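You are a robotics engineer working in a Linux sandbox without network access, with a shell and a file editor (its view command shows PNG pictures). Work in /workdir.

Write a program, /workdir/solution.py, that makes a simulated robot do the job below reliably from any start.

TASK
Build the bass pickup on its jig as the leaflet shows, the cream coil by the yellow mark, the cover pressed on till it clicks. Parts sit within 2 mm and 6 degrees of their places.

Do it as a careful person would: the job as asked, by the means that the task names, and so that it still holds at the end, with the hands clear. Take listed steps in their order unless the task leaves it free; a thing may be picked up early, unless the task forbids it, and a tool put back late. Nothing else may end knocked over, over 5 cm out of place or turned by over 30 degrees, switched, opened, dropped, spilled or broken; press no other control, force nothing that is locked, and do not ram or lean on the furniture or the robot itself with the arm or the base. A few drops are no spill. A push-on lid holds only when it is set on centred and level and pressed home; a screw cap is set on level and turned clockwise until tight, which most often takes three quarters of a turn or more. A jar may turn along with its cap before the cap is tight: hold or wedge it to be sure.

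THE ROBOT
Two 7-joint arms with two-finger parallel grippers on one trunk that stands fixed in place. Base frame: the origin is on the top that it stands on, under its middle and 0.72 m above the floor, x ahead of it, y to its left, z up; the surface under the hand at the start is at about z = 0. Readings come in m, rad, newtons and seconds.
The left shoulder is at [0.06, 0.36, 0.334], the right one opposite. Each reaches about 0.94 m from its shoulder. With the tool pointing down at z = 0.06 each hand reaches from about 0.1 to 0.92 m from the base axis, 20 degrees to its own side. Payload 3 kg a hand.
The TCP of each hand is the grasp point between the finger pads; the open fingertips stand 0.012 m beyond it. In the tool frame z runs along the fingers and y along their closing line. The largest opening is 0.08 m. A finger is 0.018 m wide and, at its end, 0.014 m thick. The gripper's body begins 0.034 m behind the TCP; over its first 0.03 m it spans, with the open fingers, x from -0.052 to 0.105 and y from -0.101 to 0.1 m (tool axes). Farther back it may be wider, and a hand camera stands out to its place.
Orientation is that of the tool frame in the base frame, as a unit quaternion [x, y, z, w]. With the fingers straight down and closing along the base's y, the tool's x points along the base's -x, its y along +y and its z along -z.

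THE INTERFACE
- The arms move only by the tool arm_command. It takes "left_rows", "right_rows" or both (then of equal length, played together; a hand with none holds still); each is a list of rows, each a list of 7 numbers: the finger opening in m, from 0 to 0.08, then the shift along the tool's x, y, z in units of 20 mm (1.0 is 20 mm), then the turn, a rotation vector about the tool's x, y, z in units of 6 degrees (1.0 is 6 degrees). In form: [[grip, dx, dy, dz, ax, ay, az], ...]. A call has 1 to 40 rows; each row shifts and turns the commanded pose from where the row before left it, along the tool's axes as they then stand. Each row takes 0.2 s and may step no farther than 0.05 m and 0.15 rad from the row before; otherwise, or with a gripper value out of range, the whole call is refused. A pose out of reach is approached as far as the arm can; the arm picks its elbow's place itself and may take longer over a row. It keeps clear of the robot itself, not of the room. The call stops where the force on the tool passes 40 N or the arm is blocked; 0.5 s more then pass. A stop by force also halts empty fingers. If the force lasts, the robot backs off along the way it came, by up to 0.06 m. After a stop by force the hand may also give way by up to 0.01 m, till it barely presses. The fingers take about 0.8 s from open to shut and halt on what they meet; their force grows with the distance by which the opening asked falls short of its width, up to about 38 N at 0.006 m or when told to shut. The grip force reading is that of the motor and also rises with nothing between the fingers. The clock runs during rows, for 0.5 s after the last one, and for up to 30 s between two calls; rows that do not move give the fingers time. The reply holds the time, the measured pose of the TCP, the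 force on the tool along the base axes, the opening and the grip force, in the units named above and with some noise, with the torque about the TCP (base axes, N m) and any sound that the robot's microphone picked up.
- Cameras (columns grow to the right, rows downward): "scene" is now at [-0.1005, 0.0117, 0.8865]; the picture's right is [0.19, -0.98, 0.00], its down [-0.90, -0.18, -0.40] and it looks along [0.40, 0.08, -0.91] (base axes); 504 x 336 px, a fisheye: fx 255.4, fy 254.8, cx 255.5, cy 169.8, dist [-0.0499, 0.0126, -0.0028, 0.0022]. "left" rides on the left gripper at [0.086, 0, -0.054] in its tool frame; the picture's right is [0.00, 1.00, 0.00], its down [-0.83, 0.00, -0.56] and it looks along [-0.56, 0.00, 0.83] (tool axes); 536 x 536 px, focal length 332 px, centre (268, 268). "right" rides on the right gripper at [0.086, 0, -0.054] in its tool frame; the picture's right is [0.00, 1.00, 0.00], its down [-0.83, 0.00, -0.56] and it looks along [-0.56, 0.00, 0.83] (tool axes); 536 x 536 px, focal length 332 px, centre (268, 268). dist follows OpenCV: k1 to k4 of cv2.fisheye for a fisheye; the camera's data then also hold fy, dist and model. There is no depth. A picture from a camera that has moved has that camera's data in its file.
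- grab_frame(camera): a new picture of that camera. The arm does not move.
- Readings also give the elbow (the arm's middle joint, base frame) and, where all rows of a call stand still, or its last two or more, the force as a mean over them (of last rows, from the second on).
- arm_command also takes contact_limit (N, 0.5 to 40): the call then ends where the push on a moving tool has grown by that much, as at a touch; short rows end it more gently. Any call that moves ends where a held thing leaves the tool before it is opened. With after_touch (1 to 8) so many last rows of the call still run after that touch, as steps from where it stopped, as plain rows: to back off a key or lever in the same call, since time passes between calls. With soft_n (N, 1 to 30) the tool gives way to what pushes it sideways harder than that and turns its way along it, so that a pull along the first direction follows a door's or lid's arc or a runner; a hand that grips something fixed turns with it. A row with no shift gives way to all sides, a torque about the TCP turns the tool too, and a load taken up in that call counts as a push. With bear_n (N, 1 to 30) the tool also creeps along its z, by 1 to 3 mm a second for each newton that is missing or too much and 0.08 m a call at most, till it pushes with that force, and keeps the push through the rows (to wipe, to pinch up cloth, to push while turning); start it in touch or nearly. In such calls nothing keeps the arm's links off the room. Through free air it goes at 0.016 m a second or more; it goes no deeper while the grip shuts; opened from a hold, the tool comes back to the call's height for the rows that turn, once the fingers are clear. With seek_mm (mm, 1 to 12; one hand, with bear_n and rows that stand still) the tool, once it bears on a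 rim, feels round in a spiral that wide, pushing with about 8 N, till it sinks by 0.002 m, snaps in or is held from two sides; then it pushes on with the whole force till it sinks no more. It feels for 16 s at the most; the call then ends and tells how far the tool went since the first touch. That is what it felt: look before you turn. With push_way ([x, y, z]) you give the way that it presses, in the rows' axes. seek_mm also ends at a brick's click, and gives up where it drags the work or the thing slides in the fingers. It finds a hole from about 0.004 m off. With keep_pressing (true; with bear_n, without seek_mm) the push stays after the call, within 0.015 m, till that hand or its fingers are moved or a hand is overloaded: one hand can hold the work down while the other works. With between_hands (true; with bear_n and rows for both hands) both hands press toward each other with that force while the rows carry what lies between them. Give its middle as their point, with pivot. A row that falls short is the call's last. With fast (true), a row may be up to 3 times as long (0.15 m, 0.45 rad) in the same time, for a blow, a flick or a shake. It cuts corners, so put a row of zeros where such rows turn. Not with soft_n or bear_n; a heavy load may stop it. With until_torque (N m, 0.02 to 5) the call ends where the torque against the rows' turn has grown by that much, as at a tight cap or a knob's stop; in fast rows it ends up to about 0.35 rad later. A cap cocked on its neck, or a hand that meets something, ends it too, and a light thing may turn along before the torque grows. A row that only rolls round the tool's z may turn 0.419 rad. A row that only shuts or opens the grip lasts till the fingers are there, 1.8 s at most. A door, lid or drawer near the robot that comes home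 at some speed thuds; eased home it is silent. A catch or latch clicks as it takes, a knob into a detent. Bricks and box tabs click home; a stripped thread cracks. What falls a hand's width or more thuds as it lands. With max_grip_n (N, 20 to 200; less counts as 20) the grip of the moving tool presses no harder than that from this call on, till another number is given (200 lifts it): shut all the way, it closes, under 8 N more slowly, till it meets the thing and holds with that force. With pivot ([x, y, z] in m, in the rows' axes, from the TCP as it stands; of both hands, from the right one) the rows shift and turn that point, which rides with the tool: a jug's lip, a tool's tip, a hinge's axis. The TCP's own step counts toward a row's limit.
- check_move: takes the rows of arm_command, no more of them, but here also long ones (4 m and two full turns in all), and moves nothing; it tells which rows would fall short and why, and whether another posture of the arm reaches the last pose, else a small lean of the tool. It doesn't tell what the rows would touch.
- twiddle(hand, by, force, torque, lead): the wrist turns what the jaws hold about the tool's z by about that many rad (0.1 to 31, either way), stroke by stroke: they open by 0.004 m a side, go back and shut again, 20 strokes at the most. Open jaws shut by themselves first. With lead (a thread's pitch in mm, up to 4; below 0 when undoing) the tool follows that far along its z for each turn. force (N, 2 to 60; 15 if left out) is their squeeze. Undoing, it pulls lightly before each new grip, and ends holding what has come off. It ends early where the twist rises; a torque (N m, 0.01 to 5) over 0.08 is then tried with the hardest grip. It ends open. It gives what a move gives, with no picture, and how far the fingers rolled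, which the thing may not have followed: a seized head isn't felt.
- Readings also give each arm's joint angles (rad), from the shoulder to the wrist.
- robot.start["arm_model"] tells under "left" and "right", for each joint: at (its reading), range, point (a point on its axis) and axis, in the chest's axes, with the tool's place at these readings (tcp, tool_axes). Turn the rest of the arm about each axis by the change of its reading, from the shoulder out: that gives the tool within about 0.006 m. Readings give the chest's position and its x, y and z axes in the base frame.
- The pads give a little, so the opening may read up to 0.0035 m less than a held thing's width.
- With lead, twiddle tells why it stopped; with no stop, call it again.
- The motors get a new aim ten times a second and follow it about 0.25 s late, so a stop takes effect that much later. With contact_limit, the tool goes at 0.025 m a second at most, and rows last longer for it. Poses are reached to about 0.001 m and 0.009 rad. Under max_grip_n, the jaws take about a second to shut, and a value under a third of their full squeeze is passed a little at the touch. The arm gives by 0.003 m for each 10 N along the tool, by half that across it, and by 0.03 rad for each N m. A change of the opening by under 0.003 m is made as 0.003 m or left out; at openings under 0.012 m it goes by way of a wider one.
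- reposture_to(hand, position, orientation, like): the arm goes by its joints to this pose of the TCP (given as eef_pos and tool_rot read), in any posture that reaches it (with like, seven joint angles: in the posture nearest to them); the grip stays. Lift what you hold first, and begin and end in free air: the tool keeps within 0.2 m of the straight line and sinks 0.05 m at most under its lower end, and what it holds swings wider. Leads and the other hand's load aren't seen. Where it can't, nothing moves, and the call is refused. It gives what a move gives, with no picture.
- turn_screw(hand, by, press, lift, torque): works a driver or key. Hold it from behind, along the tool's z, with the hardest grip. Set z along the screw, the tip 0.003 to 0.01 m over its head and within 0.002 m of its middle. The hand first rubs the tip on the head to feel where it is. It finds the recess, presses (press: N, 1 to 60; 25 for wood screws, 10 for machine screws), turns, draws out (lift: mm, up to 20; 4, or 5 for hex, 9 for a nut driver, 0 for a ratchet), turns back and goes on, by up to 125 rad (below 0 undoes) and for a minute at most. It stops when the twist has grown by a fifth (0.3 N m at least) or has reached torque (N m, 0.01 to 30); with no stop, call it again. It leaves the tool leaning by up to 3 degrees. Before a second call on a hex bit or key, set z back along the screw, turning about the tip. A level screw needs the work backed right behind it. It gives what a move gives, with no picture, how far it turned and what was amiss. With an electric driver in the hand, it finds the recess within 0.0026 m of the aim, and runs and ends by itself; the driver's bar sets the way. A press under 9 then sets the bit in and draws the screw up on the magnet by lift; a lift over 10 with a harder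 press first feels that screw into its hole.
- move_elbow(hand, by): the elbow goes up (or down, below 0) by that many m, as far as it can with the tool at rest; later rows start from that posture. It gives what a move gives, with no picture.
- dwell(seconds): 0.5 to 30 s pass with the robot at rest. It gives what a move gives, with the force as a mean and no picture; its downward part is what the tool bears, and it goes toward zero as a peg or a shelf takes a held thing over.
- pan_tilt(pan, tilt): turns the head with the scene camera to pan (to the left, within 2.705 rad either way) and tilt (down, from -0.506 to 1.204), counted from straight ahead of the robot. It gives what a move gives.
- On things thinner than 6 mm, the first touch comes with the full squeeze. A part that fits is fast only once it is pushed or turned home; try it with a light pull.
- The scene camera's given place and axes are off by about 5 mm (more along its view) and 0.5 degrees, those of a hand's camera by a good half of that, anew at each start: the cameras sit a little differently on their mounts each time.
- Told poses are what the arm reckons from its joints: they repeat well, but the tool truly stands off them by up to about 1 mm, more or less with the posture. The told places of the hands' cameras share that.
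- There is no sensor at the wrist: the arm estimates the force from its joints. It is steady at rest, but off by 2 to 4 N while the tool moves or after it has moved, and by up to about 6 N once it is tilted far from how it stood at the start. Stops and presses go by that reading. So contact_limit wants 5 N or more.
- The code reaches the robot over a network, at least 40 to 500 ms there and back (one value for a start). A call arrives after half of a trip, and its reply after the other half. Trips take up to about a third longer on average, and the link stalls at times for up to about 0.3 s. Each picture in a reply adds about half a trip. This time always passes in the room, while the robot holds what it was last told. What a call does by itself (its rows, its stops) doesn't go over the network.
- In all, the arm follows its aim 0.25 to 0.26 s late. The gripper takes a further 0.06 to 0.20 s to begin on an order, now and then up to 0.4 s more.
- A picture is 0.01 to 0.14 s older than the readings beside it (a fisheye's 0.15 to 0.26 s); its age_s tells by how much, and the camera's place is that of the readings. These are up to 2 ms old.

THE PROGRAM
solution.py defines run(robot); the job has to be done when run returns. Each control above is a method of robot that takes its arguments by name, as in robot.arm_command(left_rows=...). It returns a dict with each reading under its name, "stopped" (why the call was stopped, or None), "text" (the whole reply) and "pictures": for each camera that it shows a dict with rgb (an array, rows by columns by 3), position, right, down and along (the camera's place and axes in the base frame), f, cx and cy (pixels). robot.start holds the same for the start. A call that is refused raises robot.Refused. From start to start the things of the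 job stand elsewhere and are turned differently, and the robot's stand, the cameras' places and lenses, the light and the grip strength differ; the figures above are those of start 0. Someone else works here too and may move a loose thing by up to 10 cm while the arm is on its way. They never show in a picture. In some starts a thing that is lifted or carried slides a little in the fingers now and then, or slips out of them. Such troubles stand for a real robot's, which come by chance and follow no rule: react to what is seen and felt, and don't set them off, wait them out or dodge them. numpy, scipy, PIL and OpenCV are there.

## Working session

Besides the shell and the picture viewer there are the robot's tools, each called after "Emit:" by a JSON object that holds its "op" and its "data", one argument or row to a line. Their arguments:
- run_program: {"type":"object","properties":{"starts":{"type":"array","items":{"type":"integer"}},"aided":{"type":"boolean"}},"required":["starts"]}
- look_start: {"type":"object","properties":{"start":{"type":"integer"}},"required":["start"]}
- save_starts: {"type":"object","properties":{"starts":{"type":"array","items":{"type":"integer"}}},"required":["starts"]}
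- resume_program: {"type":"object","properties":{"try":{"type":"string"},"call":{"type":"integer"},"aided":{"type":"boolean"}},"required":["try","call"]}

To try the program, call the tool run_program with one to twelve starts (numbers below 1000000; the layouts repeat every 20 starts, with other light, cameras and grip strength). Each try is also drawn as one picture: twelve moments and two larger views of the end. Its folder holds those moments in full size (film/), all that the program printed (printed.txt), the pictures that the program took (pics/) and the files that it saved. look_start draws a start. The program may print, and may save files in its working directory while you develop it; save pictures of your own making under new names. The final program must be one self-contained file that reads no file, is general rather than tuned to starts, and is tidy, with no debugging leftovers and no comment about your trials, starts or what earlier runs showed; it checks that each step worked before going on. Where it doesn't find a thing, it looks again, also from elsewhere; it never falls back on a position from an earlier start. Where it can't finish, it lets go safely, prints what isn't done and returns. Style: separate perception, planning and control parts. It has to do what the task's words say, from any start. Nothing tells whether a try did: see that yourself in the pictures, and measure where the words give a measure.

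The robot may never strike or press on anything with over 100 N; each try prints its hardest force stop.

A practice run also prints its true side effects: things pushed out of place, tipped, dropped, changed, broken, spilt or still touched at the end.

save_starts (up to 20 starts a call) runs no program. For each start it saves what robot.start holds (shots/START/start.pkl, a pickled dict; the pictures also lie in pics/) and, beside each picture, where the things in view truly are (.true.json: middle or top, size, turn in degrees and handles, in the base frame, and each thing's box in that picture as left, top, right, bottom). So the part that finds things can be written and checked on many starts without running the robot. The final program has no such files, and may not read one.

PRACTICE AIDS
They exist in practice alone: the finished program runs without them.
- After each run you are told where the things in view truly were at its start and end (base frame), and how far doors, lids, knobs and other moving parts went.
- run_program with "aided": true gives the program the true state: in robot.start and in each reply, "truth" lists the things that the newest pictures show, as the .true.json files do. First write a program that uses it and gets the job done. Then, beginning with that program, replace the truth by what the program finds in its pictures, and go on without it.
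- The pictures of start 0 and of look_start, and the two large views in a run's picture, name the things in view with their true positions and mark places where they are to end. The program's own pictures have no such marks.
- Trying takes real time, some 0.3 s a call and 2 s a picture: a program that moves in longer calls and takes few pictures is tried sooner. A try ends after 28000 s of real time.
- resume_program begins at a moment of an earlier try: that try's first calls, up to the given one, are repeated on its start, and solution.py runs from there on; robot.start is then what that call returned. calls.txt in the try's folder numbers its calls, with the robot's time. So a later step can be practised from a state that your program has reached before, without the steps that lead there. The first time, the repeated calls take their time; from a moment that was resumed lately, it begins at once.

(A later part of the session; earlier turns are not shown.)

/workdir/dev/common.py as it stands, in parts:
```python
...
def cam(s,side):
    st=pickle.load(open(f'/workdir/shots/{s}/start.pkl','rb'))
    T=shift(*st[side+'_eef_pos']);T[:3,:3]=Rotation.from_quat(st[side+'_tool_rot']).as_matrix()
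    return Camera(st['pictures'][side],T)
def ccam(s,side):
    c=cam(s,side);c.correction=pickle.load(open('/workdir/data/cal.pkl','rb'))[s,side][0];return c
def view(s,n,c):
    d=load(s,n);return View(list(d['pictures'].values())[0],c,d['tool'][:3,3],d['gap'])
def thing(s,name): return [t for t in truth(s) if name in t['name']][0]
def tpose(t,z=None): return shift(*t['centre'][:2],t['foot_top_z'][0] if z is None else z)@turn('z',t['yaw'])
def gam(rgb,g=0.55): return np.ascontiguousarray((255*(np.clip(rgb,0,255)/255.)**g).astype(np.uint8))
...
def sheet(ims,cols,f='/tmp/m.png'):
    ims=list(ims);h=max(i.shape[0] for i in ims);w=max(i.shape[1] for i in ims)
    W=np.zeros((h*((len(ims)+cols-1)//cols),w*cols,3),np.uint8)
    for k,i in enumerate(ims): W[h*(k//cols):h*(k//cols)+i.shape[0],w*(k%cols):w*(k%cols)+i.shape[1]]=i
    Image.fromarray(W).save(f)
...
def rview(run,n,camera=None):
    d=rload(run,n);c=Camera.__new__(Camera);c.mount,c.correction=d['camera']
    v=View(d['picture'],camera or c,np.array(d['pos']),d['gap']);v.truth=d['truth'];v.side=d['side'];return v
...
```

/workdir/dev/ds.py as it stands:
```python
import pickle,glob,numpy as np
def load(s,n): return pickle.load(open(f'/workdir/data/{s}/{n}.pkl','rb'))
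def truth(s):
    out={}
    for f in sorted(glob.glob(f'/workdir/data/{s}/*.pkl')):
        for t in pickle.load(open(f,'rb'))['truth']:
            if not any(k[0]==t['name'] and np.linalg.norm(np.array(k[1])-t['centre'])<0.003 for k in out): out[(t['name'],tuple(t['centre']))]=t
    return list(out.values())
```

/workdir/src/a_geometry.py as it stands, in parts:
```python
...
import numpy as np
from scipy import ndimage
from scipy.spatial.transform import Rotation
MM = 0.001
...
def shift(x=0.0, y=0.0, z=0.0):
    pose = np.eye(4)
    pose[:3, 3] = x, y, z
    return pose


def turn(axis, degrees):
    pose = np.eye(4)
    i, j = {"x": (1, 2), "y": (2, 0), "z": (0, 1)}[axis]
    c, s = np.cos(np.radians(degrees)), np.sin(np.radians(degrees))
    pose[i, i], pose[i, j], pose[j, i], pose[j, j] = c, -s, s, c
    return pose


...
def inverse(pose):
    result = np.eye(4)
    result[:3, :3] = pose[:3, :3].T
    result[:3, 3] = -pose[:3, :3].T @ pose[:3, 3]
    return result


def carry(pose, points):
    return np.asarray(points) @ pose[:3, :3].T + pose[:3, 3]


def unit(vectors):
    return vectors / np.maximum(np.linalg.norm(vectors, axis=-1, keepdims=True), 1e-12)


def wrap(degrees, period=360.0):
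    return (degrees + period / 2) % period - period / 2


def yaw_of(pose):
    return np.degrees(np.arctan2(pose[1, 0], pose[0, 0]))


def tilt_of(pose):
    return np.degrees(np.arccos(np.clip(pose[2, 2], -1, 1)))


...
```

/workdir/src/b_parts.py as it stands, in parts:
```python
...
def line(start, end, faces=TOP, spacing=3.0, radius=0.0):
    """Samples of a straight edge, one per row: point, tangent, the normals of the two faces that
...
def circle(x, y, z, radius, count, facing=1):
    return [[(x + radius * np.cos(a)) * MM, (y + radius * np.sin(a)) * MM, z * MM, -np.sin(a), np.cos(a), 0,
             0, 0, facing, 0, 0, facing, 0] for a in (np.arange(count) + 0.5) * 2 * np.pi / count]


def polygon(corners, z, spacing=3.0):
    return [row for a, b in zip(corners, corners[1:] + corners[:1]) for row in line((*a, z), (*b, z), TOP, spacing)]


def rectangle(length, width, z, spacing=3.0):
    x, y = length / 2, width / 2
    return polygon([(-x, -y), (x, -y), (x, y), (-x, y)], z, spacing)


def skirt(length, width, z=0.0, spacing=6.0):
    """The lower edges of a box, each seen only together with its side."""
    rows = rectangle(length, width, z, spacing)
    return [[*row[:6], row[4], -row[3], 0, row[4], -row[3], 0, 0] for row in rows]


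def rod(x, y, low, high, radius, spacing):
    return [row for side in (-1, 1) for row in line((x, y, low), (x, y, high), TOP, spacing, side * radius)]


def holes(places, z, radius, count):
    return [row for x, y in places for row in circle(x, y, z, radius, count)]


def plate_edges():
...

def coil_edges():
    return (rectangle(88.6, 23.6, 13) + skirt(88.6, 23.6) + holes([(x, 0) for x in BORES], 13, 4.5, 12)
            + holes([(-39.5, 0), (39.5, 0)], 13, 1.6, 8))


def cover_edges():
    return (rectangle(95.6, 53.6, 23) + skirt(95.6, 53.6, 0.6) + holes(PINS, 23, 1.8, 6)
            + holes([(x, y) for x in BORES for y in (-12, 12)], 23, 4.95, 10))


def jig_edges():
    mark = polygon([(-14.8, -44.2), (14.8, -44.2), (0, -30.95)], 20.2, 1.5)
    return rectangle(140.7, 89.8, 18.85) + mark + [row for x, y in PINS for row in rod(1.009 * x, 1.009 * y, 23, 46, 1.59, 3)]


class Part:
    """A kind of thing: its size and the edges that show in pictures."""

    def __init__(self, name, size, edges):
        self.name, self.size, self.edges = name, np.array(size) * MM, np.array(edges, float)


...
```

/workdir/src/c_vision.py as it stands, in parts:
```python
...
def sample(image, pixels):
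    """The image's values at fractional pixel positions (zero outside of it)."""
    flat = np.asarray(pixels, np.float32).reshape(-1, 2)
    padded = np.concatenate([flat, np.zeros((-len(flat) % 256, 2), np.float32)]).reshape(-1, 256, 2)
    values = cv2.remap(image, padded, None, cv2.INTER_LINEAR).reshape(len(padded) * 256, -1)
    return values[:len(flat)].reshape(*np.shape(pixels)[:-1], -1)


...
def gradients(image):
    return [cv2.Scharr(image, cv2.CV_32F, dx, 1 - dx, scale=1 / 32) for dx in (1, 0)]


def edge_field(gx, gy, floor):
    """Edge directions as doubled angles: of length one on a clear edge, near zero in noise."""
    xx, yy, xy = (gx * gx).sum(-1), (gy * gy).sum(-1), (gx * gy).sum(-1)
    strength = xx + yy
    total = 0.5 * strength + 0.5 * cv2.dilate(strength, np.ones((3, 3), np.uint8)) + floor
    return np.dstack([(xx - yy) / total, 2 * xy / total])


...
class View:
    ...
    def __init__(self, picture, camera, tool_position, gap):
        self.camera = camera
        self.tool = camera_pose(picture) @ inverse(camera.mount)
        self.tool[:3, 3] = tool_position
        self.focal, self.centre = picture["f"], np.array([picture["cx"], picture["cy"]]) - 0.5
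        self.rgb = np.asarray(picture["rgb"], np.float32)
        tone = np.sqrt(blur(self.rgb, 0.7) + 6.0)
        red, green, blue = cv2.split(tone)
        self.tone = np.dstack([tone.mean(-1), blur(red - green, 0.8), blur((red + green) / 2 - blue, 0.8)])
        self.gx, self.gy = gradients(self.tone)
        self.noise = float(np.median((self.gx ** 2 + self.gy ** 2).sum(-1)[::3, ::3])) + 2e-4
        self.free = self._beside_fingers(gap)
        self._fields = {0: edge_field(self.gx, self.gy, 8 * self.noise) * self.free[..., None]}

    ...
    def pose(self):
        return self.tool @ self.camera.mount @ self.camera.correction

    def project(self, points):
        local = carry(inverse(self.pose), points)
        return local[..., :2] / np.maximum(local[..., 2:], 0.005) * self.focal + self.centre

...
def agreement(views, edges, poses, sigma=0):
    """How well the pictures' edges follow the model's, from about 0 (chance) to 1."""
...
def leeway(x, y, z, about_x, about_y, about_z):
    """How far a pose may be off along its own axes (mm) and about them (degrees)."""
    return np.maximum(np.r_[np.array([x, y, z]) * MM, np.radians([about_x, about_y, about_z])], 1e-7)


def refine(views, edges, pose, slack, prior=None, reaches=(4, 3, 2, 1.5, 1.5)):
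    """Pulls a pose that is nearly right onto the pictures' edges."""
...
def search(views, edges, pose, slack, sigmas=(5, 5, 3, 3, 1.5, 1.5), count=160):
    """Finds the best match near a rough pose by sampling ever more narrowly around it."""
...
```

View /tmp/m.png

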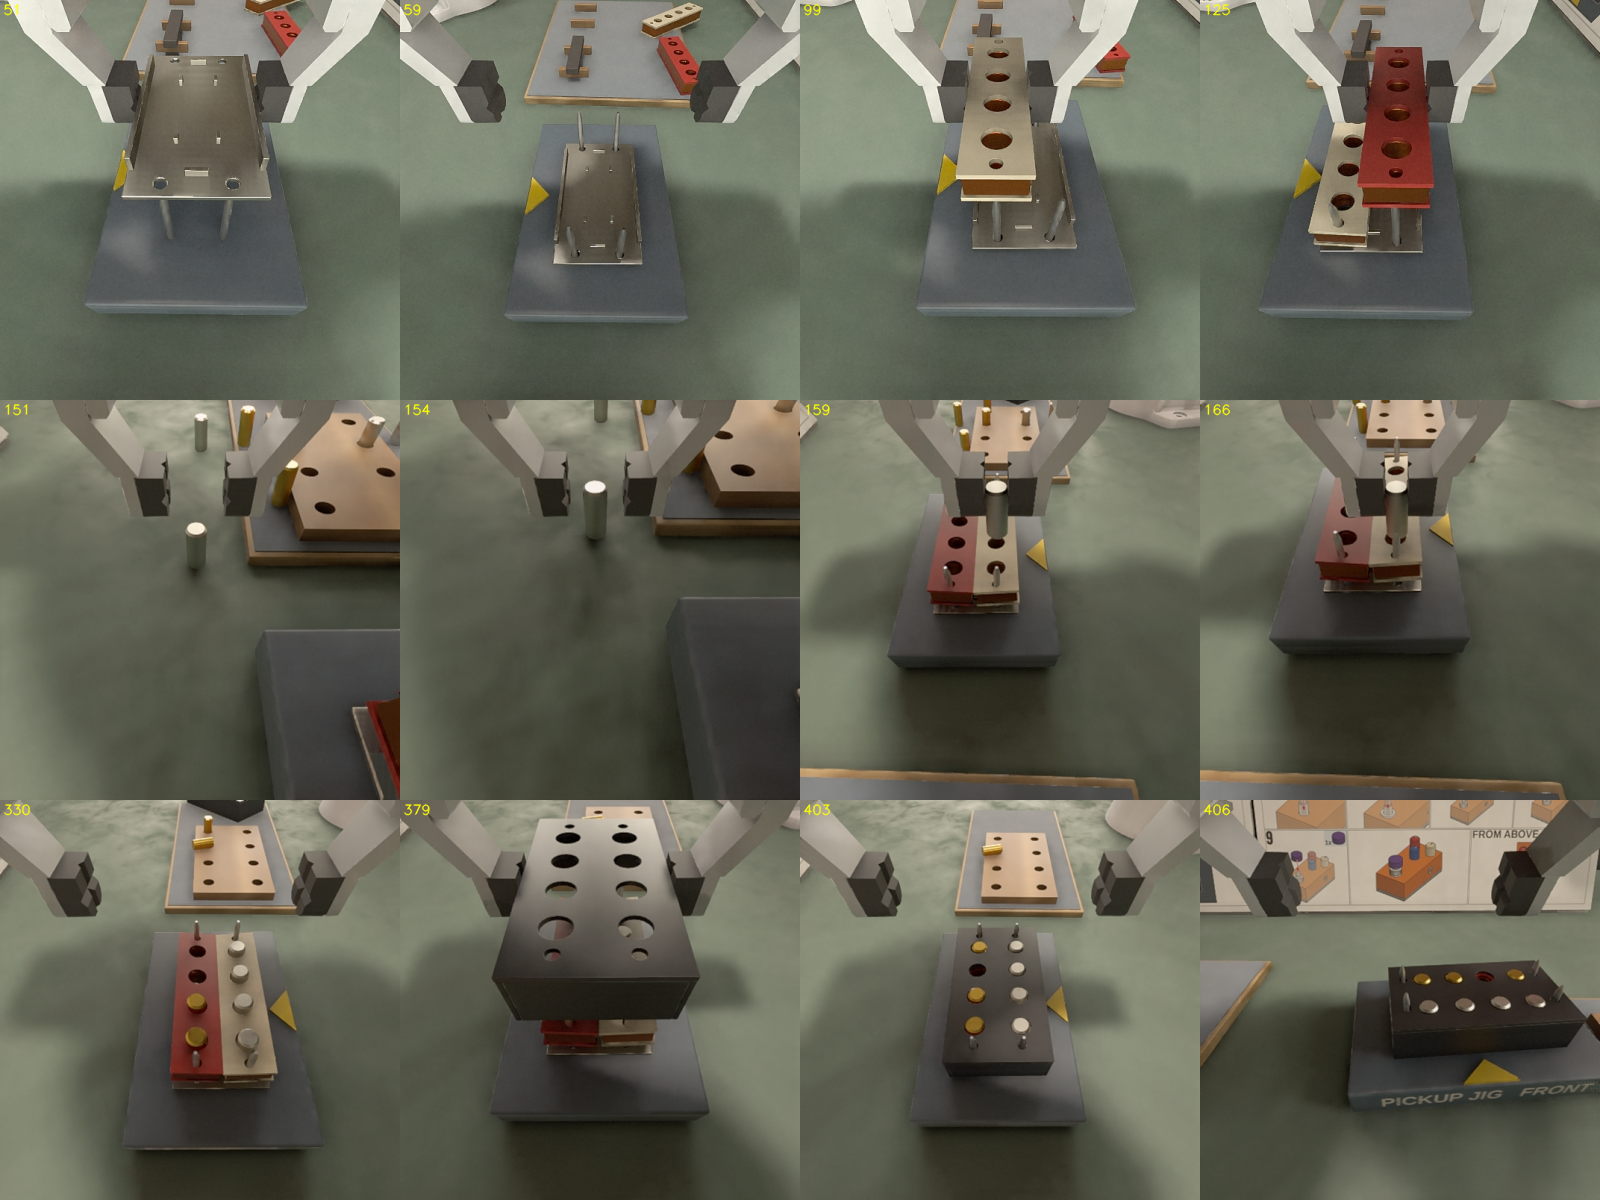

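```bash
cd /workdir/dev && cat > t7.py <<'E'
from common import *
def ortho(v,P,z,L,W,res=0.35):
    xs=np.arange(-L/2,L/2,res);ys=np.arange(-W/2,W/2,res)
    X=np.stack([*np.meshgrid(xs,ys),np.full((len(ys),len(xs)),z)],-1)*MM
    im=gam(sample(v.rgb,v.project(carry(P,X))))
    for x in range(-120,121,10):
        for y in range(-90,91,10):
            cv2.drawMarker(im,(int(round((x+L/2)/res)),int(round((y+W/2)/res))),(255,0,0) if x%50==0 and y%50==0 else (0,255,255),cv2.MARKER_CROSS,4,1)
    return im
ims=[]
v=view(0,'p0',ccam(0,'left'));P=tpose(thing(0,'pole board'))
ims+=[ortho(v,P,16,270,150),ortho(v,P,8,270,150)]
v=rview('010_start12',62);P=tpose(thing(12,'coil board'))
ims+=[ortho(v,P,16,270,200)]
v=rview('010_start12',36)
ims+=[ortho(v,P,8,270,200)]
sheet(ims,2)
E
python t7.py
```

```text
(no output)
```

View /tmp/m.png

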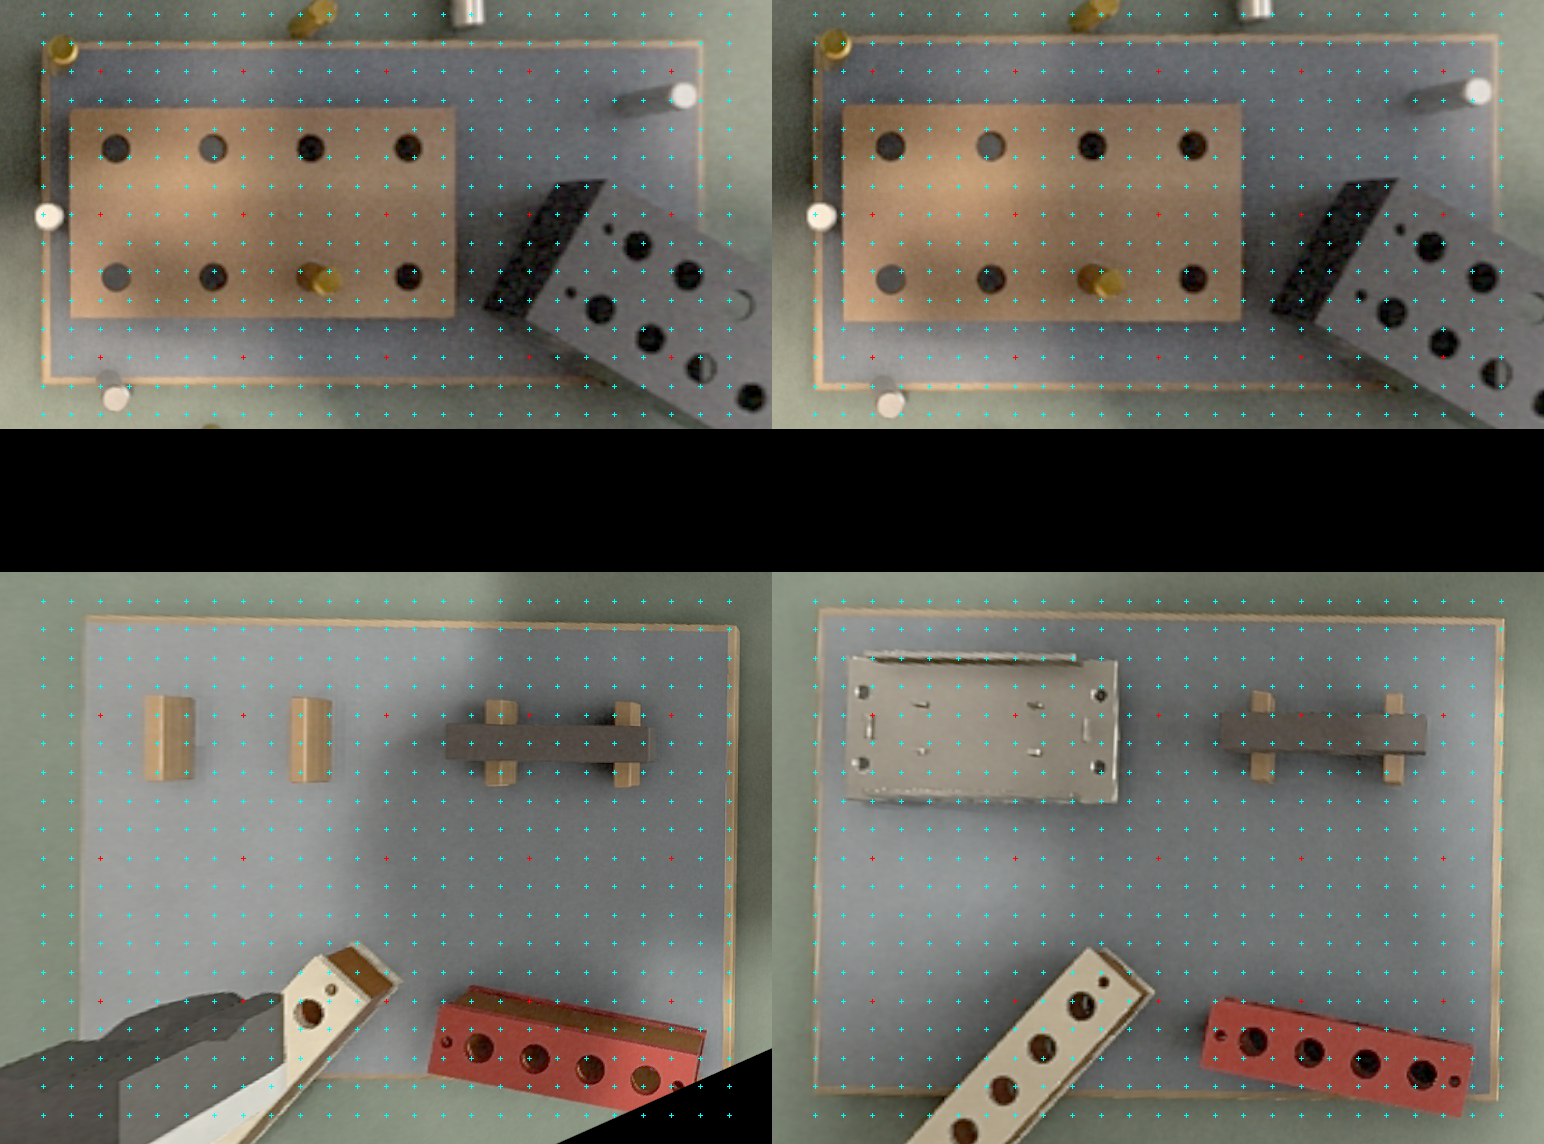

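```bash
cd /workdir && python - <<'E'
s=open('src/b_parts.py').read()
s=s[:s.index('class Part:')]
s+='''def pole_edges():
    ends = [[*row[:9], row[4], -row[3], 0, 0] for end in (-1, 1) for row in circle(0, 0, end * 10.8, 4.5, 16, end)]
    return ends + rod(0, 0, -10, 10, 4.75, 3)


def pole_board_edges():
    rack = polygon([(-111, -37), (24, -37), (24, 37), (-111, 37)], 16, 4)
    return rack + holes(RACK_HOLES, 16, 5, 8) + rectangle(240, 125, 8, 10)


class Part:
    """A kind of thing: its size and the edges that show in pictures."""

    def __init__(self, name, size, edges):
        self.name, self.size, self.edges = name, np.array(size) * MM, np.array(edges, float)


JIG = Part("jig", (140, 90, 20), jig_edges())
POLE_BOARD = Part("pole board", (240, 125, 16), pole_board_edges())
COIL_BOARD = Part("coil board", (240, 170, 8), rectangle(240, 170, 8, 6))
PLATE = Part("base plate", (90, 48, 8), plate_edges())
BAR = Part("ferrite bar", (68, 12, 6), rectangle(67.8, 12.3, 6, 2) + skirt(67.8, 12.3))
CREAM = Part("cream coil", (88, 23, 13), coil_edges())
RED = Part("red coil", (88, 23, 13), coil_edges())
COVER = Part("cover", (96, 54, 23), cover_edges())
POLE = Part("pole piece", (9.5, 9.5, 22), pole_edges())


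'''
s=s.replace("TOP = [","RACK_HOLES = [(x, y) for x in (-95.0, -61.0, -27.0, 7.0) for y in (-23.0, 23.0)]\nTOP = [")
open('src/b_parts.py','w').write(s)
E
cat > src/d_finding.py <<'E'
# ======================================================================== perception: finding things

def plan_view(views, corner, shape, height, cell):
    """The views' edges laid on a level plane, as complex doubled angles, and how many views see each cell."""
    field, cover = np.zeros(shape, np.complex64), np.zeros(shape, np.float32)
    for view in views:
        to_camera = (inverse(view.pose) @ shift(*corner, height))[:3, [0, 1, 3]] * [cell, cell, 1]
        lens = np.array([[view.focal, 0, view.centre[0]], [0, view.focal, view.centre[1]], [0, 0, 1]])
        laid = cv2.warpPerspective(np.dstack([view.tone, view.free * view.steep]), lens @ to_camera, shape[::-1],
                                   flags=cv2.INTER_LINEAR | cv2.WARP_INVERSE_MAP)
        rows, columns = np.ogrid[:shape[0], :shape[1]]
        ahead = to_camera[2, 0] * columns + to_camera[2, 1] * rows + to_camera[2, 2] > 0
        seen = (cv2.erode(laid[..., 3], np.ones((5, 5), np.uint8)) > 0.99) & ahead
        edges = edge_field(*gradients(laid[..., :3]), 14 * view.noise)
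        field += (edges[..., 0] + 1j * edges[..., 1]) * seen
        cover += seen
    return field, cover


def proposals(views, edges, levels, yaws, area, cell, count):
    """Likely poses of a thing that rests at one of the levels, best first: its plan is slid over the area."""
    corner, shape = area[0], tuple(fft.next_fast_len(int(n)) for n in (area[1] - area[0])[::-1] / cell)
    spectra = []
    for level in levels:
        field, cover = plan_view(views, corner, shape, level + np.median(edges[:, 2]), cell)
        spectra.append(ndimage.fourier_gaussian(fft.fft2(field / (cover + 0.7)), 0.8))
    best, choice = np.full(shape, -1, np.float32), np.zeros((*shape, 2))
    for yaw in yaws:
        places, tangents = carry(turn("z", yaw), edges[:, :3]), carry(turn("z", yaw), edges[:, 3:6])
        template = np.zeros(shape, np.complex64)
        np.add.at(template, tuple(np.round(places[:, 1::-1] / cell).astype(int).T), -(tangents[:, 0] + 1j * tangents[:, 1]) ** 2)
        template = fft.fft2(template / len(edges)).conj()
        for level, spectrum in zip(levels, spectra):
            scores = fft.ifft2(spectrum * template).real
            choice[scores > best] = level, yaw
            best = np.maximum(best, scores)
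    peaks = np.argwhere((best == ndimage.maximum_filter(best, 9)) & (best > 0.02))
    peaks = sorted(map(tuple, peaks), key=lambda peak: -best[peak])[:count]
    return [shift(*(corner + np.array(peak[::-1]) * cell), choice[peak][0]) @ turn("z", choice[peak][1]) for peak in peaks]


E
python - <<'E'
import re
p='/workdir/src/a_geometry.py';s=open(p).read().replace('from scipy import ndimage','from scipy import fft, ndimage');open(p,'w').write(s)
p='/workdir/src/c_vision.py';s=open(p).read()
s=s.replace("""        self._fields = {0:""","""        columns, rows = np.meshgrid(*(np.arange(n, dtype=np.float32) for n in self.rgb.shape[1::-1]))
        rays = unit(np.dstack([columns - self.centre[0], rows - self.centre[1], np.full_like(rows, self.focal)]))
        self.steep = rays @ self.pose[2, :3] < -0.55
        self._fields = {0:""")
open(p,'w').write(s.rstrip()+'\n\n\n')
E
cat > dev/t8.py <<'E'
from common import *
def topedges(part): e=part.edges;return e[(e[:,12]==0)&(e[:,8]>0.5)]
import collections
ranks=collections.defaultdict(list)
for s in range(20):
    J=np.array(thing(s,'jig')['centre'][:2])
    R=[view(s,n,ccam(s,'right')) for n in('c0','c1','c2')]
    L=[view(s,n,ccam(s,'left')) for n in('p0','p3','p4','p5')]
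    F=[view(s,'find',cam(s,'left'))]
    aR=np.array([J+[-.2,0],J+[.22,.48]]);aL=np.array([J+[-.22,-.46],J+[.2,0]])
    t0=time.time()
    for part,name,V,area,lv in [(JIG,'jig',F,np.array([[.05,-.25],[.5,.3]]),[0]),(PLATE,'plate',R,aR,[0,.008,.016]),(BAR,'ferrite',R,aR,[0,.008,.016]),(CREAM,'cream',R,aR,[0,.008]),(RED,'red',R,aR,[0,.008]),(COIL_BOARD,'coil board',R,aR,[0]),(COVER,'cover',L,aL,[0,.008]),(POLE_BOARD,'pole board',L,aL,[0])]:
        P=proposals(V,topedges(part),lv,np.arange(0,360 if part in(JIG,POLE_BOARD) else 180,3 if part.size[0]<.2 else 2),area,1.5*MM if part.size[0]<.1 else 2.5*MM,10)
        t=thing(s,name)
        ok=[i for i,p in enumerate(P) if np.linalg.norm(p[:2,3]-t['centre'][:2])<0.009 and abs(wrap(yaw_of(p)-t['yaw'],360 if part in(JIG,POLE_BOARD) else 180))<7]
        ranks[name].append(ok[0] if ok else -1)
    print(s,round(time.time()-t0,1),end=' ',flush=True)
print()
for k,v in ranks.items(): print(k,v)
E
cd dev && python t8.py
```

```text
0 1.4 1 1.4 2 1.4 3 1.4 4 1.3 5 1.4 6 1.3 7 1.3 8 1.4 9 1.4 10 1.5 11 1.3 12 1.3 13 1.3 14 1.3 15 1.3 16 1.4 17 1.3 18 1.3 19 1.3 
jig [1, 0, 1, 0, 0, 3, 0, 0, 1, 0, 0, 0, 0, 0, 1, 0, 0, 0, 0, 0]
plate [0, 0, 0, 0, 0, 0, 0, 0, 0, 0, 0, 0, 0, 0, 0, 0, 1, 0, 0, 0]
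ferrite [8, 6, 7, 9, 6, 5, -1, -1, -1, 9, -1, -1, 5, 5, -1, 8, -1, 5, 8, -1]
cream [1, 1, 0, 1, 1, 1, 3, 0, 1, 1, 1, 1, 1, 0, 3, 0, 0, 1, 1, 0]
red [0, 0, 1, 0, 0, 0, 0, 1, 0, 0, 0, 0, 0, 1, 0, 1, 1, 0, 0, 1]
coil board [0, 0, 0, 0, 0, 0, 0, 0, 0, 0, 0, 0, 0, 0, 0, 0, 0, 0, 0, 0]
cover [0, 0, 0, 0, 0, 0, 0, 0, 0, 0, 0, 0, 0, 0, 0, 0, 0, 0, 0, 0]
pole board [0, 0, 0, 0, 0, 0, 0, 0, 0, 0, 0, 0, 0, 0, 0, 0, 0, 0, 0, 0]
```

```bash
cd /workdir && python - <<'E'
p='src/b_parts.py';s=open(p).read()
s=s.replace('''def coil_edges():''','''def bar_edges():
    rows = skirt(67.8, 12.3)
    for side in (-1, 1):
        rows += line((-33, side * 6.15, 6), (33, side * 6.15, 6)) + line((side * 33.9, -5, 6), (side * 33.9, 5, 6), spacing=0.6)
    return rows


def coil_edges():''').replace("rectangle(67.8, 12.3, 6, 2) + skirt(67.8, 12.3))","bar_edges())")
open(p,'w').write(s)
E
cat > dev/t8.py <<'E'
from common import *
def topedges(part): e=part.edges;return e[(e[:,12]==0)&(e[:,8]>0.5)]
import collections
res=collections.defaultdict(list)
def colour(views,part,pose):
    pts=np.array([(x,y,1) for x in np.linspace(-.4,.4,7) for y in (-.36,.36)])*part.size
    if part is BAR: pts[:,1]*=.5
    out=[]
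    for v in views:
        px=v.project(carry(pose,pts));ok=sample(v.free,px)[:,0]>.9
        out+=list(sample(v.rgb,px)[ok])
    return np.median(out,0) if out else np.zeros(3)
for s in range(20):
    J=np.array(thing(s,'jig')['centre'][:2])
    R=[view(s,n,ccam(s,'right')) for n in('c0','c1','c2')]
    L=[view(s,n,ccam(s,'left')) for n in('p0','p3','p4','p5')]
    F=[view(s,'find',cam(s,'left'))]
    aR=np.array([J+[-.2,0],J+[.22,.48]]);aL=np.array([J+[-.22,-.46],J+[.2,0]])
    t0=time.time()
    for part,name,V,area,lv,sl in [(JIG,'jig',F,np.array([[.05,-.25],[.5,.3]]),[0],leeway(2,2,0,0,0,2)),(PLATE,'plate',R,aR,[0,.008,.016],leeway(2,2,4,4,3,2)),(BAR,'ferrite',R,aR,[0,.008,.016],leeway(2,2,4,4,3,2)),(CREAM,'cream',R,aR,[0,.008],leeway(2,3,4,14,6,2)),(RED,'red',R,aR,[0,.008],leeway(2,3,4,14,6,2)),(COVER,'cover',L,aL,[0,.008],leeway(2,2,4,5,4,2))]:
        P=proposals(V,topedges(part),lv,np.arange(0,360 if part in(JIG,POLE_BOARD) else 180,3 if part.size[0]<.2 else 2),area,1.5*MM,5)
        t=thing(s,name);good=[];bad=[]
        for i,p in enumerate(P):
            q=refine(V,part.edges,search(V,part.edges,p,sl,sigmas=(3,3,1.5,1.5)),sl);a=agreement(V,part.edges,q)
            c=carry(q,[0,0,part.size[2]/2]);e=(c-t['centre'])*1000
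            if np.linalg.norm(e[:2])<6 and abs(wrap(yaw_of(q)-t['yaw'],360 if part in(JIG,POLE_BOARD) else 180))<7: good.append((round(a,2),i,e.round(1),round(tilt_of(q)),t['tilt'],colour(V,part,q).round()))
            elif not(part in(CREAM,RED) and min(np.linalg.norm(c[:2]-thing(s,k)['centre'][:2]) for k in('cream','red'))<0.005): bad.append((round(a,2),i,colour(V,part,q).round()))
        res[name].append((s,good[:1],max(bad,key=lambda b:b[0])))
    print(s,round(time.time()-t0,1),end=' ',flush=True)
print()
import re
for k,v in res.items():
    print(k)
    for r in v: print('  ',re.sub(r'np.float64|array|[()]| (?= )','',str(r)))
E
cd dev && python t8.py
```

```text
0 2.3 1 2.4 2 2.4 3 2.5 4 2.5 5 2.7 6 2.6 7 2.6 8 2.6 9 2.4 10 2.4 11 2.6 12 2.4 13 2.5 14 2.6 15 2.4 16 2.5 17 2.4 18 2.4 19 2.4 
jig
   0, [0.5, 1, [ -0.5, 0.7, -17. ], 0, 0, [37., 38., 41.], dtype=float32], 0.41, 0, [104., 85., 61.], dtype=float32
   1, [0.59, 0, [ -0.4, -0.7, -17. ], 0, 0, [36., 36., 33.], dtype=float32], 0.33, 1, [77., 79., 77.], dtype=float32
   2, [0.47, 1, [ 1.2, 0.8, -17. ], 0, 0, [48., 51., 55.], dtype=float32], 0.44, 0, [105., 88., 68.], dtype=float32
   3, [0.69, 0, [ -1.2, -1.2, -17. ], 0, 0, [65., 70., 72.], dtype=float32], 0.32, 2, [103., 107., 95.], dtype=float32
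   4, [0.57, 0, [ 2.8, 0.4, -17. ], 0, 0, [56., 61., 68.], dtype=float32], 0.41, 1, [88., 87., 72.], dtype=float32
   5, [0.41, 1, [ 1.3, -1.8, -17. ], 0, 0, [28., 30., 30.], dtype=float32], 0.44, 0, [96., 83., 66.], dtype=float32
   6, [0.47, 0, [ 0. , -1.2, -17. ], 0, 0, [35., 38., 39.], dtype=float32], 0.4, 1, [84., 76., 55.], dtype=float32
   7, [0.62, 0, [ 2.5, -0.6, -17. ], 0, 0, [55., 54., 55.], dtype=float32], 0.42, 1, [105., 73., 56.], dtype=float32
   8, [0.51, 2, [ -1.5, -0.4, -17. ], 0, 0, [30., 30., 30.], dtype=float32], 0.4, 0, [106., 85., 70.], dtype=float32
   9, [0.55, 0, [ 0.1, 5. , -17. ], 0, 0, [49., 53., 53.], dtype=float32], 0.36, 2, [78., 71., 55.], dtype=float32
   10, [0.51, 0, [ 0.9, 1.8, -17. ], 0, 0, [28., 34., 36.], dtype=float32], 0.49, 1, [101., 115., 74.], dtype=float32
   11, [0.6, 0, [ 2.4, 0.8, -17. ], 0, 0, [53., 52., 55.], dtype=float32], 0.33, 3, [87., 84., 71.], dtype=float32
   12, [0.63, 0, [ 5.8, 0.2, -17. ], 0, 0, [54., 54., 51.], dtype=float32], 0.36, 1, [57., 53., 51.], dtype=float32
   13, [0.6, 0, [ 2.1, -3.5, -17. ], 0, 0, [85., 89., 88.], dtype=float32], 0.32, 2, [84., 83., 85.], dtype=float32
   14, [0.46, 2, [ -1.3, -0.8, -17. ], 0, 0, [49., 49., 51.], dtype=float32], 0.49, 0, [119., 99., 80.], dtype=float32
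   15, [0.54, 0, [ 1.7, 0.9, -17. ], 0, 0, [72., 72., 66.], dtype=float32], 0.35, 2, [121., 113., 102.], dtype=float32
   16, [0.42, 0, [ -0.7, -0.3, -17. ], 0, 0, [56., 56., 54.], dtype=float32], 0.51, 3, [128., 126., 79.], dtype=float32
   17, [0.6, 0, [ -1.3, -1.7, -17. ], 0, 0, [44., 44., 44.], dtype=float32], 0.4, 1, [122., 115., 100.], dtype=float32
   18, [0.53, 0, [ 0.9, 0.1, -17. ], 0, 0, [49., 48., 46.], dtype=float32], 0.35, 1, [79., 79., 79.], dtype=float32
   19, [0.48, 0, [ -1.5, -1.7, -17. ], 0, 0, [45., 47., 46.], dtype=float32], 0.4, 1, [71., 71., 62.], dtype=float32
plate
   0, [0.55, 0, [-0.7, -0.5, -1. ], 1, 0, [104., 93., 78.], dtype=float32], 0.3, 2, [90., 90., 86.], dtype=float32
   1, [0.58, 0, [-0.1, 1.8, -2. ], 3, 0, [121., 107., 89.], dtype=float32], 0.38, 1, [70., 25., 22.], dtype=float32
   2, [0.6, 0, [-1.2, 0. , -0.8], 1, 0, [113., 102., 84.], dtype=float32], 0.3, 1, [53., 56., 58.], dtype=float32
   3, [0.53, 0, [ 1.4, -0.8, -0.1], 1, 0, [109., 96., 76.], dtype=float32], 0.31, 1, [67., 68., 69.], dtype=float32
   4, [0.64, 0, [-1.5, 0.6, -0.8], 1, 0, [126., 112., 91.], dtype=float32], 0.33, 3, [77., 81., 78.], dtype=float32
   5, [0.59, 0, [-2. , 0. , -0.9], 1, 0, [124., 116., 97.], dtype=float32], 0.32, 1, [44., 48., 46.], dtype=float32
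   6, [0.68, 0, [-0.4, -0.7, -0.1], 1, 0, [133., 125., 109.], dtype=float32], 0.39, 1, [59., 65., 68.], dtype=float32
   7, [0.62, 0, [-0.6, 0.6, -0.3], 2, 0, [121., 109., 91.], dtype=float32], 0.4, 1, [123., 116., 93.], dtype=float32
   8, [0.54, 0, [ 0.1, -0.3, 0.3], 0, 0, [138., 129., 113.], dtype=float32], 0.29, 2, [46., 49., 52.], dtype=float32
   9, [0.66, 0, [-1.2, -0.1, -1.4], 1, 0, [130., 118., 98.], dtype=float32], 0.31, 2, [116., 56., 45.], dtype=float32
   10, [0.63, 0, [-0.1, -0.6, 0.7], 0, 0, [125., 107., 84.], dtype=float32], 0.31, 2, [40., 38., 39.], dtype=float32
   11, [0.69, 0, [-1.3, -0.1, 0.4], 1, 0, [117., 104., 90.], dtype=float32], 0.41, 1, [114., 108., 90.], dtype=float32
   12, [0.64, 0, [-1. , -0.1, -0.1], 0, 0, [101., 93., 78.], dtype=float32], 0.32, 1, [99., 55., 50.], dtype=float32
   13, [0.6, 0, [-0.5, 0.3, 1.1], 1, 0, [112., 97., 80.], dtype=float32], 0.36, 2, [159., 147., 124.], dtype=float32
   14, [0.63, 0, [-0.6, 0.8, -0.7], 1, 0, [116., 102., 86.], dtype=float32], 0.28, 3, [73., 61., 49.], dtype=float32
   15, [0.63, 0, [-0.3, -0.3, 0.6], 1, 0, [112., 93., 72.], dtype=float32], 0.37, 3, [67., 67., 49.], dtype=float32
   16, [0.56, 1, [-0.5, 1. , -0.3], 1, 0, [96., 87., 70.], dtype=float32], 0.4, 0, [90., 81., 62.], dtype=float32
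   17, [0.7, 0, [-0.3, -0.3, 0. ], 2, 0, [157., 129., 94.], dtype=float32], 0.34, 3, [76., 27., 20.], dtype=float32
   18, [0.63, 0, [-0.6, -0.1, -0.8], 1, 0, [119., 110., 93.], dtype=float32], 0.3, 1, [57., 28., 27.], dtype=float32
   19, [0.65, 0, [0.2, 0.3, 0.1], 1, 0, [122., 107., 87.], dtype=float32], 0.41, 1, [117., 108., 89.], dtype=float32
ferrite
   0, [0.57, 0, [-0.1, -0.7, -0.5], 3, 0, [27., 23., 20.], dtype=float32], 0.4, 2, [89., 90., 89.], dtype=float32
   1, [0.46, 1, [-0.9, 1.2, -0.3], 1, 0, [44., 36., 33.], dtype=float32], 0.41, 4, [103., 101., 95.], dtype=float32
   2, [0.51, 2, [-0.8, 0. , -0.8], 2, 0, [64., 56., 50.], dtype=float32], 0.47, 0, [115., 113., 102.], dtype=float32
   3, [0.53, 2, [ 1. , -0.3, -0.1], 2, 0, [59., 52., 44.], dtype=float32], 0.41, 0, [109., 107., 100.], dtype=float32
   4, [0.6, 0, [-0.8, 0.7, 0. ], 0, 0, [78., 70., 62.], dtype=float32], 0.44, 3, [110., 113., 106.], dtype=float32
   5, [0.61, 0, [-1.2, -0. , 0.7], 4, 0, [69., 64., 56.], dtype=float32], 0.46, 3, [104., 111., 102.], dtype=float32
   6, [0.6, 1, [-0.2, -0.4, 0.3], 1, 0, [35., 32., 29.], dtype=float32], 0.48, 2, [ 99., 107., 109.], dtype=float32
   7, [0.57, 0, [-0.4, 0.6, 0.2], 1, 0, [62., 54., 47.], dtype=float32], 0.44, 2, [100., 103., 100.], dtype=float32
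   8, [0.61, 0, [0.1, 0. , 0.1], 2, 0, [73., 67., 61.], dtype=float32], 0.46, 2, [131., 134., 128.], dtype=float32
   9, [0.61, 0, [-0.8, -0.2, -1. ], 2, 0, [48., 42., 36.], dtype=float32], 0.48, 2, [90., 93., 91.], dtype=float32
   10, [0.57, 1, [-0.1, 0.2, 0.5], 2, 0, [30., 25., 20.], dtype=float32], 0.5, 0, [88., 87., 83.], dtype=float32
   11, [0.57, 4, [-0.8, -0.4, -0.3], 4, 0, [33., 29., 28.], dtype=float32], 0.46, 0, [79., 82., 84.], dtype=float32
   12, [0.59, 0, [0.1, 0.3, 0.7], 3, 0, [47., 41., 36.], dtype=float32], 0.43, 2, [81., 84., 79.], dtype=float32
   13, [0.58, 0, [-1. , 1.1, -0.5], 4, 0, [78., 68., 59.], dtype=float32], 0.45, 1, [ 99., 101., 98.], dtype=float32
   14, [0.53, 1, [-0.6, 0.5, 0.8], 2, 0, [56., 49., 43.], dtype=float32], 0.47, 2, [104., 104., 101.], dtype=float32
   15, [0.6, 0, [-0.5, 0.5, -0.3], 2, 0, [50., 41., 35.], dtype=float32], 0.47, 2, [93., 86., 74.], dtype=float32
   16, [0.52, 0, [0. , 0.3, 0.1], 2, 0, [21., 18., 15.], dtype=float32], 0.43, 1, [100., 100., 92.], dtype=float32
   17, [0.63, 0, [-0.2, 0.8, 0.3], 2, 0, [41., 33., 26.], dtype=float32], 0.48, 3, [116., 103., 84.], dtype=float32
   18, [0.49, 3, [-0.4, 0.2, -0.8], 1, 0, [33., 30., 26.], dtype=float32], 0.42, 0, [94., 98., 98.], dtype=float32
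   19, [0.56, 2, [-0.7, 0.8, -0.2], 0, 0, [57., 49., 41.], dtype=float32], 0.47, 3, [125., 39., 30.], dtype=float32
cream
   0, [0.65, 1, [ 0.1, 0.1, -1.2], 3, 0, [104., 92., 72.], dtype=float32], 0.45, 2, [108., 38., 30.], dtype=float32
   1, [0.66, 1, [ 0.6, 0. , -1.2], 8, 11, [105., 89., 64.], dtype=float32], 0.47, 2, [76., 20., 15.], dtype=float32
   2, [0.8, 0, [-0.1, 0.9, -1.8], 8, 0, [129., 114., 89.], dtype=float32], 0.52, 4, [129., 50., 39.], dtype=float32
   3, [0.74, 1, [ 1.4, -0.3, 0.3], 9, 9, [142., 130., 102.], dtype=float32], 0.47, 2, [109., 44., 34.], dtype=float32
   4, [0.77, 1, [-0.1, 1.7, -1. ], 9, 9, [183., 168., 133.], dtype=float32], 0.54, 2, [145., 68., 57.], dtype=float32
   5, [0.78, 1, [-1.6, 0.9, -0.6], 1, 0, [111., 97., 71.], dtype=float32], 0.48, 2, [81., 39., 35.], dtype=float32
   6, [0.76, 3, [ 0. , 0.4, -0.4], 17, 22, [109., 101., 79.], dtype=float32], 0.51, 1, [88., 37., 31.], dtype=float32
   7, [0.79, 0, [-0.4, 0.2, 1.4], 1, 0, [173., 156., 121.], dtype=float32], 0.54, 4, [124., 64., 53.], dtype=float32
   8, [0.79, 1, [-0.5, 0.1, 1.3], 11, 10, [105., 92., 70.], dtype=float32], 0.51, 3, [157., 62., 52.], dtype=float32
   9, [0.76, 1, [-0.4, 0.2, -1.3], 4, 0, [157., 138., 103.], dtype=float32], 0.53, 2, [122., 34., 27.], dtype=float32
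   10, [0.78, 1, [-0.8, -0.3, 1.4], 8, 9, [113., 95., 69.], dtype=float32], 0.52, 3, [123., 68., 53.], dtype=float32
   11, [0.83, 1, [-1.2, 0.1, 0.4], 1, 0, [131., 117., 96.], dtype=float32], 0.54, 2, [104., 30., 26.], dtype=float32
   12, [0.82, 1, [-0.3, 0.2, -0.5], 1, 0, [139., 121., 90.], dtype=float32], 0.53, 3, [105., 35., 25.], dtype=float32
   13, [0.79, 0, [-0.6, -0.2, 2.1], 0, 0, [236., 209., 158.], dtype=float32], 0.48, 2, [219., 197., 153.], dtype=float32
   14, [0.71, 3, [ 0.6, 0.3, -0.7], 21, 26, [116., 101., 77.], dtype=float32], 0.51, 1, [128., 62., 51.], dtype=float32
   15, [0.85, 0, [-0.7, 0.2, 0.4], 1, 0, [166., 144., 111.], dtype=float32], 0.54, 2, [165., 143., 111.], dtype=float32
   16, [0.77, 0, [-1.8, -0.3, 2.2], 0, 0, [95., 86., 66.], dtype=float32], 0.49, 2, [92., 82., 62.], dtype=float32
   17, [0.81, 1, [-0.6, 0. , 0.3], 1, 0, [143., 120., 86.], dtype=float32], 0.51, 2, [103., 26., 19.], dtype=float32
   18, [0.78, 1, [ 0.2, 0.9, -2. ], 10, 11, [111., 98., 74.], dtype=float32], 0.5, 2, [80., 19., 15.], dtype=float32
   19, [0.82, 0, [0.4, 0.2, 0.1], 1, 0, [168., 146., 105.], dtype=float32], 0.5, 2, [163., 139., 101.], dtype=float32
red
   0, [0.74, 0, [-0.2, -1.1, -0.9], 0, 0, [89., 21., 17.], dtype=float32], 0.45, 2, [108., 38., 30.], dtype=float32
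   1, [0.76, 0, [ 0.4, 1.2, -2.7], 2, 0, [73., 15., 9.], dtype=float32], 0.47, 2, [76., 20., 15.], dtype=float32
   2, [0.85, 1, [ 0. , -0. , -0.8], 2, 0, [172., 48., 38.], dtype=float32], 0.52, 4, [129., 50., 39.], dtype=float32
   3, [0.8, 0, [ 0.8, -0.2, -0.4], 2, 0, [126., 36., 28.], dtype=float32], 0.47, 2, [109., 44., 34.], dtype=float32
   4, [0.88, 0, [-0.2, 0.6, -0.9], 0, 0, [175., 55., 46.], dtype=float32], 0.54, 2, [145., 68., 57.], dtype=float32
   5, [0.81, 0, [-0.8, 0.9, -0.8], 1, 0, [119., 34., 27.], dtype=float32], 0.48, 2, [81., 39., 35.], dtype=float32
   6, [0.82, 0, [ 0.4, -0.2, -0.5], 2, 0, [88., 21., 17.], dtype=float32], 0.51, 1, [88., 37., 31.], dtype=float32
   7, [0.87, 1, [-0.1, 0.4, -0.4], 0, 0, [157., 43., 34.], dtype=float32], 0.54, 4, [124., 64., 53.], dtype=float32
   8, [0.85, 0, [-0.4, 0.7, -0.2], 10, 10, [121., 31., 25.], dtype=float32], 0.51, 3, [157., 62., 52.], dtype=float32
   9, [0.81, 0, [ 0.1, 0.3, -1.4], 3, 0, [124., 35., 27.], dtype=float32], 0.53, 2, [122., 34., 27.], dtype=float32
   10, [0.87, 0, [-0.1, 0.2, 0.4], 1, 0, [148., 57., 46.], dtype=float32], 0.52, 3, [123., 68., 53.], dtype=float32
   11, [0.86, 0, [-0.7, 0.5, -0.3], 2, 0, [109., 28., 25.], dtype=float32], 0.54, 2, [104., 30., 26.], dtype=float32
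   12, [0.81, 0, [ 0.1, 0.2, -0.6], 2, 0, [104., 27., 20.], dtype=float32], 0.53, 3, [105., 35., 25.], dtype=float32
   13, [0.88, 1, [-0.8, 0.4, 1.6], 12, 12, [240., 88., 74.], dtype=float32], 0.48, 2, [219., 197., 153.], dtype=float32
   14, [0.84, 0, [-0.3, 0. , -0.5], 1, 0, [152., 59., 50.], dtype=float32], 0.51, 1, [128., 62., 51.], dtype=float32
   15, [0.85, 1, [ 0.1, 0.4, -0.5], 9, 10, [144., 41., 32.], dtype=float32], 0.54, 2, [165., 143., 111.], dtype=float32
   16, [0.81, 1, [-0.6, 1.4, -0.6], 9, 9, [81., 26., 21.], dtype=float32], 0.49, 2, [92., 82., 62.], dtype=float32
   17, [0.83, 0, [-0.2, -0.8, -0.6], 1, 0, [104., 25., 18.], dtype=float32], 0.51, 2, [103., 26., 19.], dtype=float32
   18, [0.81, 0, [-0.2, 0.1, -1.6], 2, 0, [79., 17., 13.], dtype=float32], 0.5, 2, [80., 19., 15.], dtype=float32
   19, [0.83, 1, [ 0. , 0.1, -0.7], 14, 18, [129., 42., 32.], dtype=float32], 0.5, 2, [163., 139., 101.], dtype=float32
cover
   0, [0.58, 0, [-0.6, -1.1, -0.8], 0, 0, [45., 40., 41.], dtype=float32], 0.31, 2, [48., 45., 42.], dtype=float32
   1, [0.57, 0, [-1.2, -0.1, 1. ], 1, 0, [22., 20., 19.], dtype=float32], 0.3, 2, [21., 21., 19.], dtype=float32
   2, [0.57, 0, [0.9, 0.2, 1.3], 0, 0, [49., 46., 45.], dtype=float32], 0.3, 1, [53., 51., 49.], dtype=float32
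   3, [0.69, 0, [-0.2, -0.3, 0.7], 0, 0, [61., 63., 63.], dtype=float32], 0.36, 1, [60., 65., 64.], dtype=float32
   4, [0.68, 0, [-0.5, 0.3, 0.4], 0, 0, [47., 46., 47.], dtype=float32], 0.39, 2, [58., 57., 59.], dtype=float32
   5, [0.53, 0, [ 0.8, 0.4, -0. ], 6, 6, [35., 33., 29.], dtype=float32], 0.31, 2, [36., 34., 30.], dtype=float32
   6, [0.54, 0, [-0.2, -0.6, 0.7], 1, 0, [38., 36., 36.], dtype=float32], 0.31, 1, [30., 30., 30.], dtype=float32
   7, [0.67, 0, [-0.4, -0.1, 1. ], 1, 0, [55., 49., 45.], dtype=float32], 0.37, 1, [54., 49., 46.], dtype=float32
   8, [0.55, 0, [-1.9, -0.5, 0.6], 1, 0, [22., 21., 19.], dtype=float32], 0.29, 2, [24., 23., 22.], dtype=float32
   9, [0.62, 0, [-1.8, 0. , -0.2], 8, 8, [50., 48., 43.], dtype=float32], 0.32, 2, [49., 49., 43.], dtype=float32
   10, [0.63, 0, [-0.7, 0.5, -0.4], 0, 0, [34., 38., 38.], dtype=float32], 0.34, 2, [37., 43., 41.], dtype=float32
   11, [0.61, 0, [-0.7, -0.8, -0.8], 0, 0, [48., 48., 47.], dtype=float32], 0.34, 1, [47., 46., 45.], dtype=float32
   12, [0.74, 0, [-0. , 0.2, 0.7], 0, 0, [62., 57., 50.], dtype=float32], 0.4, 1, [63., 58., 51.], dtype=float32
   13, [0.7, 0, [-0.8, -0. , -0.4], 1, 0, [91., 86., 81.], dtype=float32], 0.35, 1, [101., 96., 90.], dtype=float32
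   14, [0.51, 0, [ 0.3, -0.3, 0.9], 8, 9, [50., 48., 50.], dtype=float32], 0.23, 1, [108., 75., 46.], dtype=float32
   15, [0.49, 0, [0.8, 1. , 0.5], 0, 0, [67., 64., 58.], dtype=float32], 0.32, 2, [69., 66., 62.], dtype=float32
   16, [0.68, 0, [-0.5, -0.1, 0.4], 1, 0, [38., 37., 36.], dtype=float32], 0.35, 1, [42., 40., 39.], dtype=float32
   17, [0.67, 0, [-0.2, -0.2, 0.3], 0, 0, [50., 46., 44.], dtype=float32], 0.39, 2, [59., 56., 52.], dtype=float32
   18, [0.67, 0, [ 0.3, -0.5, 0.3], 2, 0, [43., 39., 36.], dtype=float32], 0.35, 1, [44., 40., 37.], dtype=float32
   19, [0.59, 0, [-0.6, 0.2, 0.3], 8, 8, [47., 43., 38.], dtype=float32], 0.4, 3, [41., 39., 33.], dtype=float32
```

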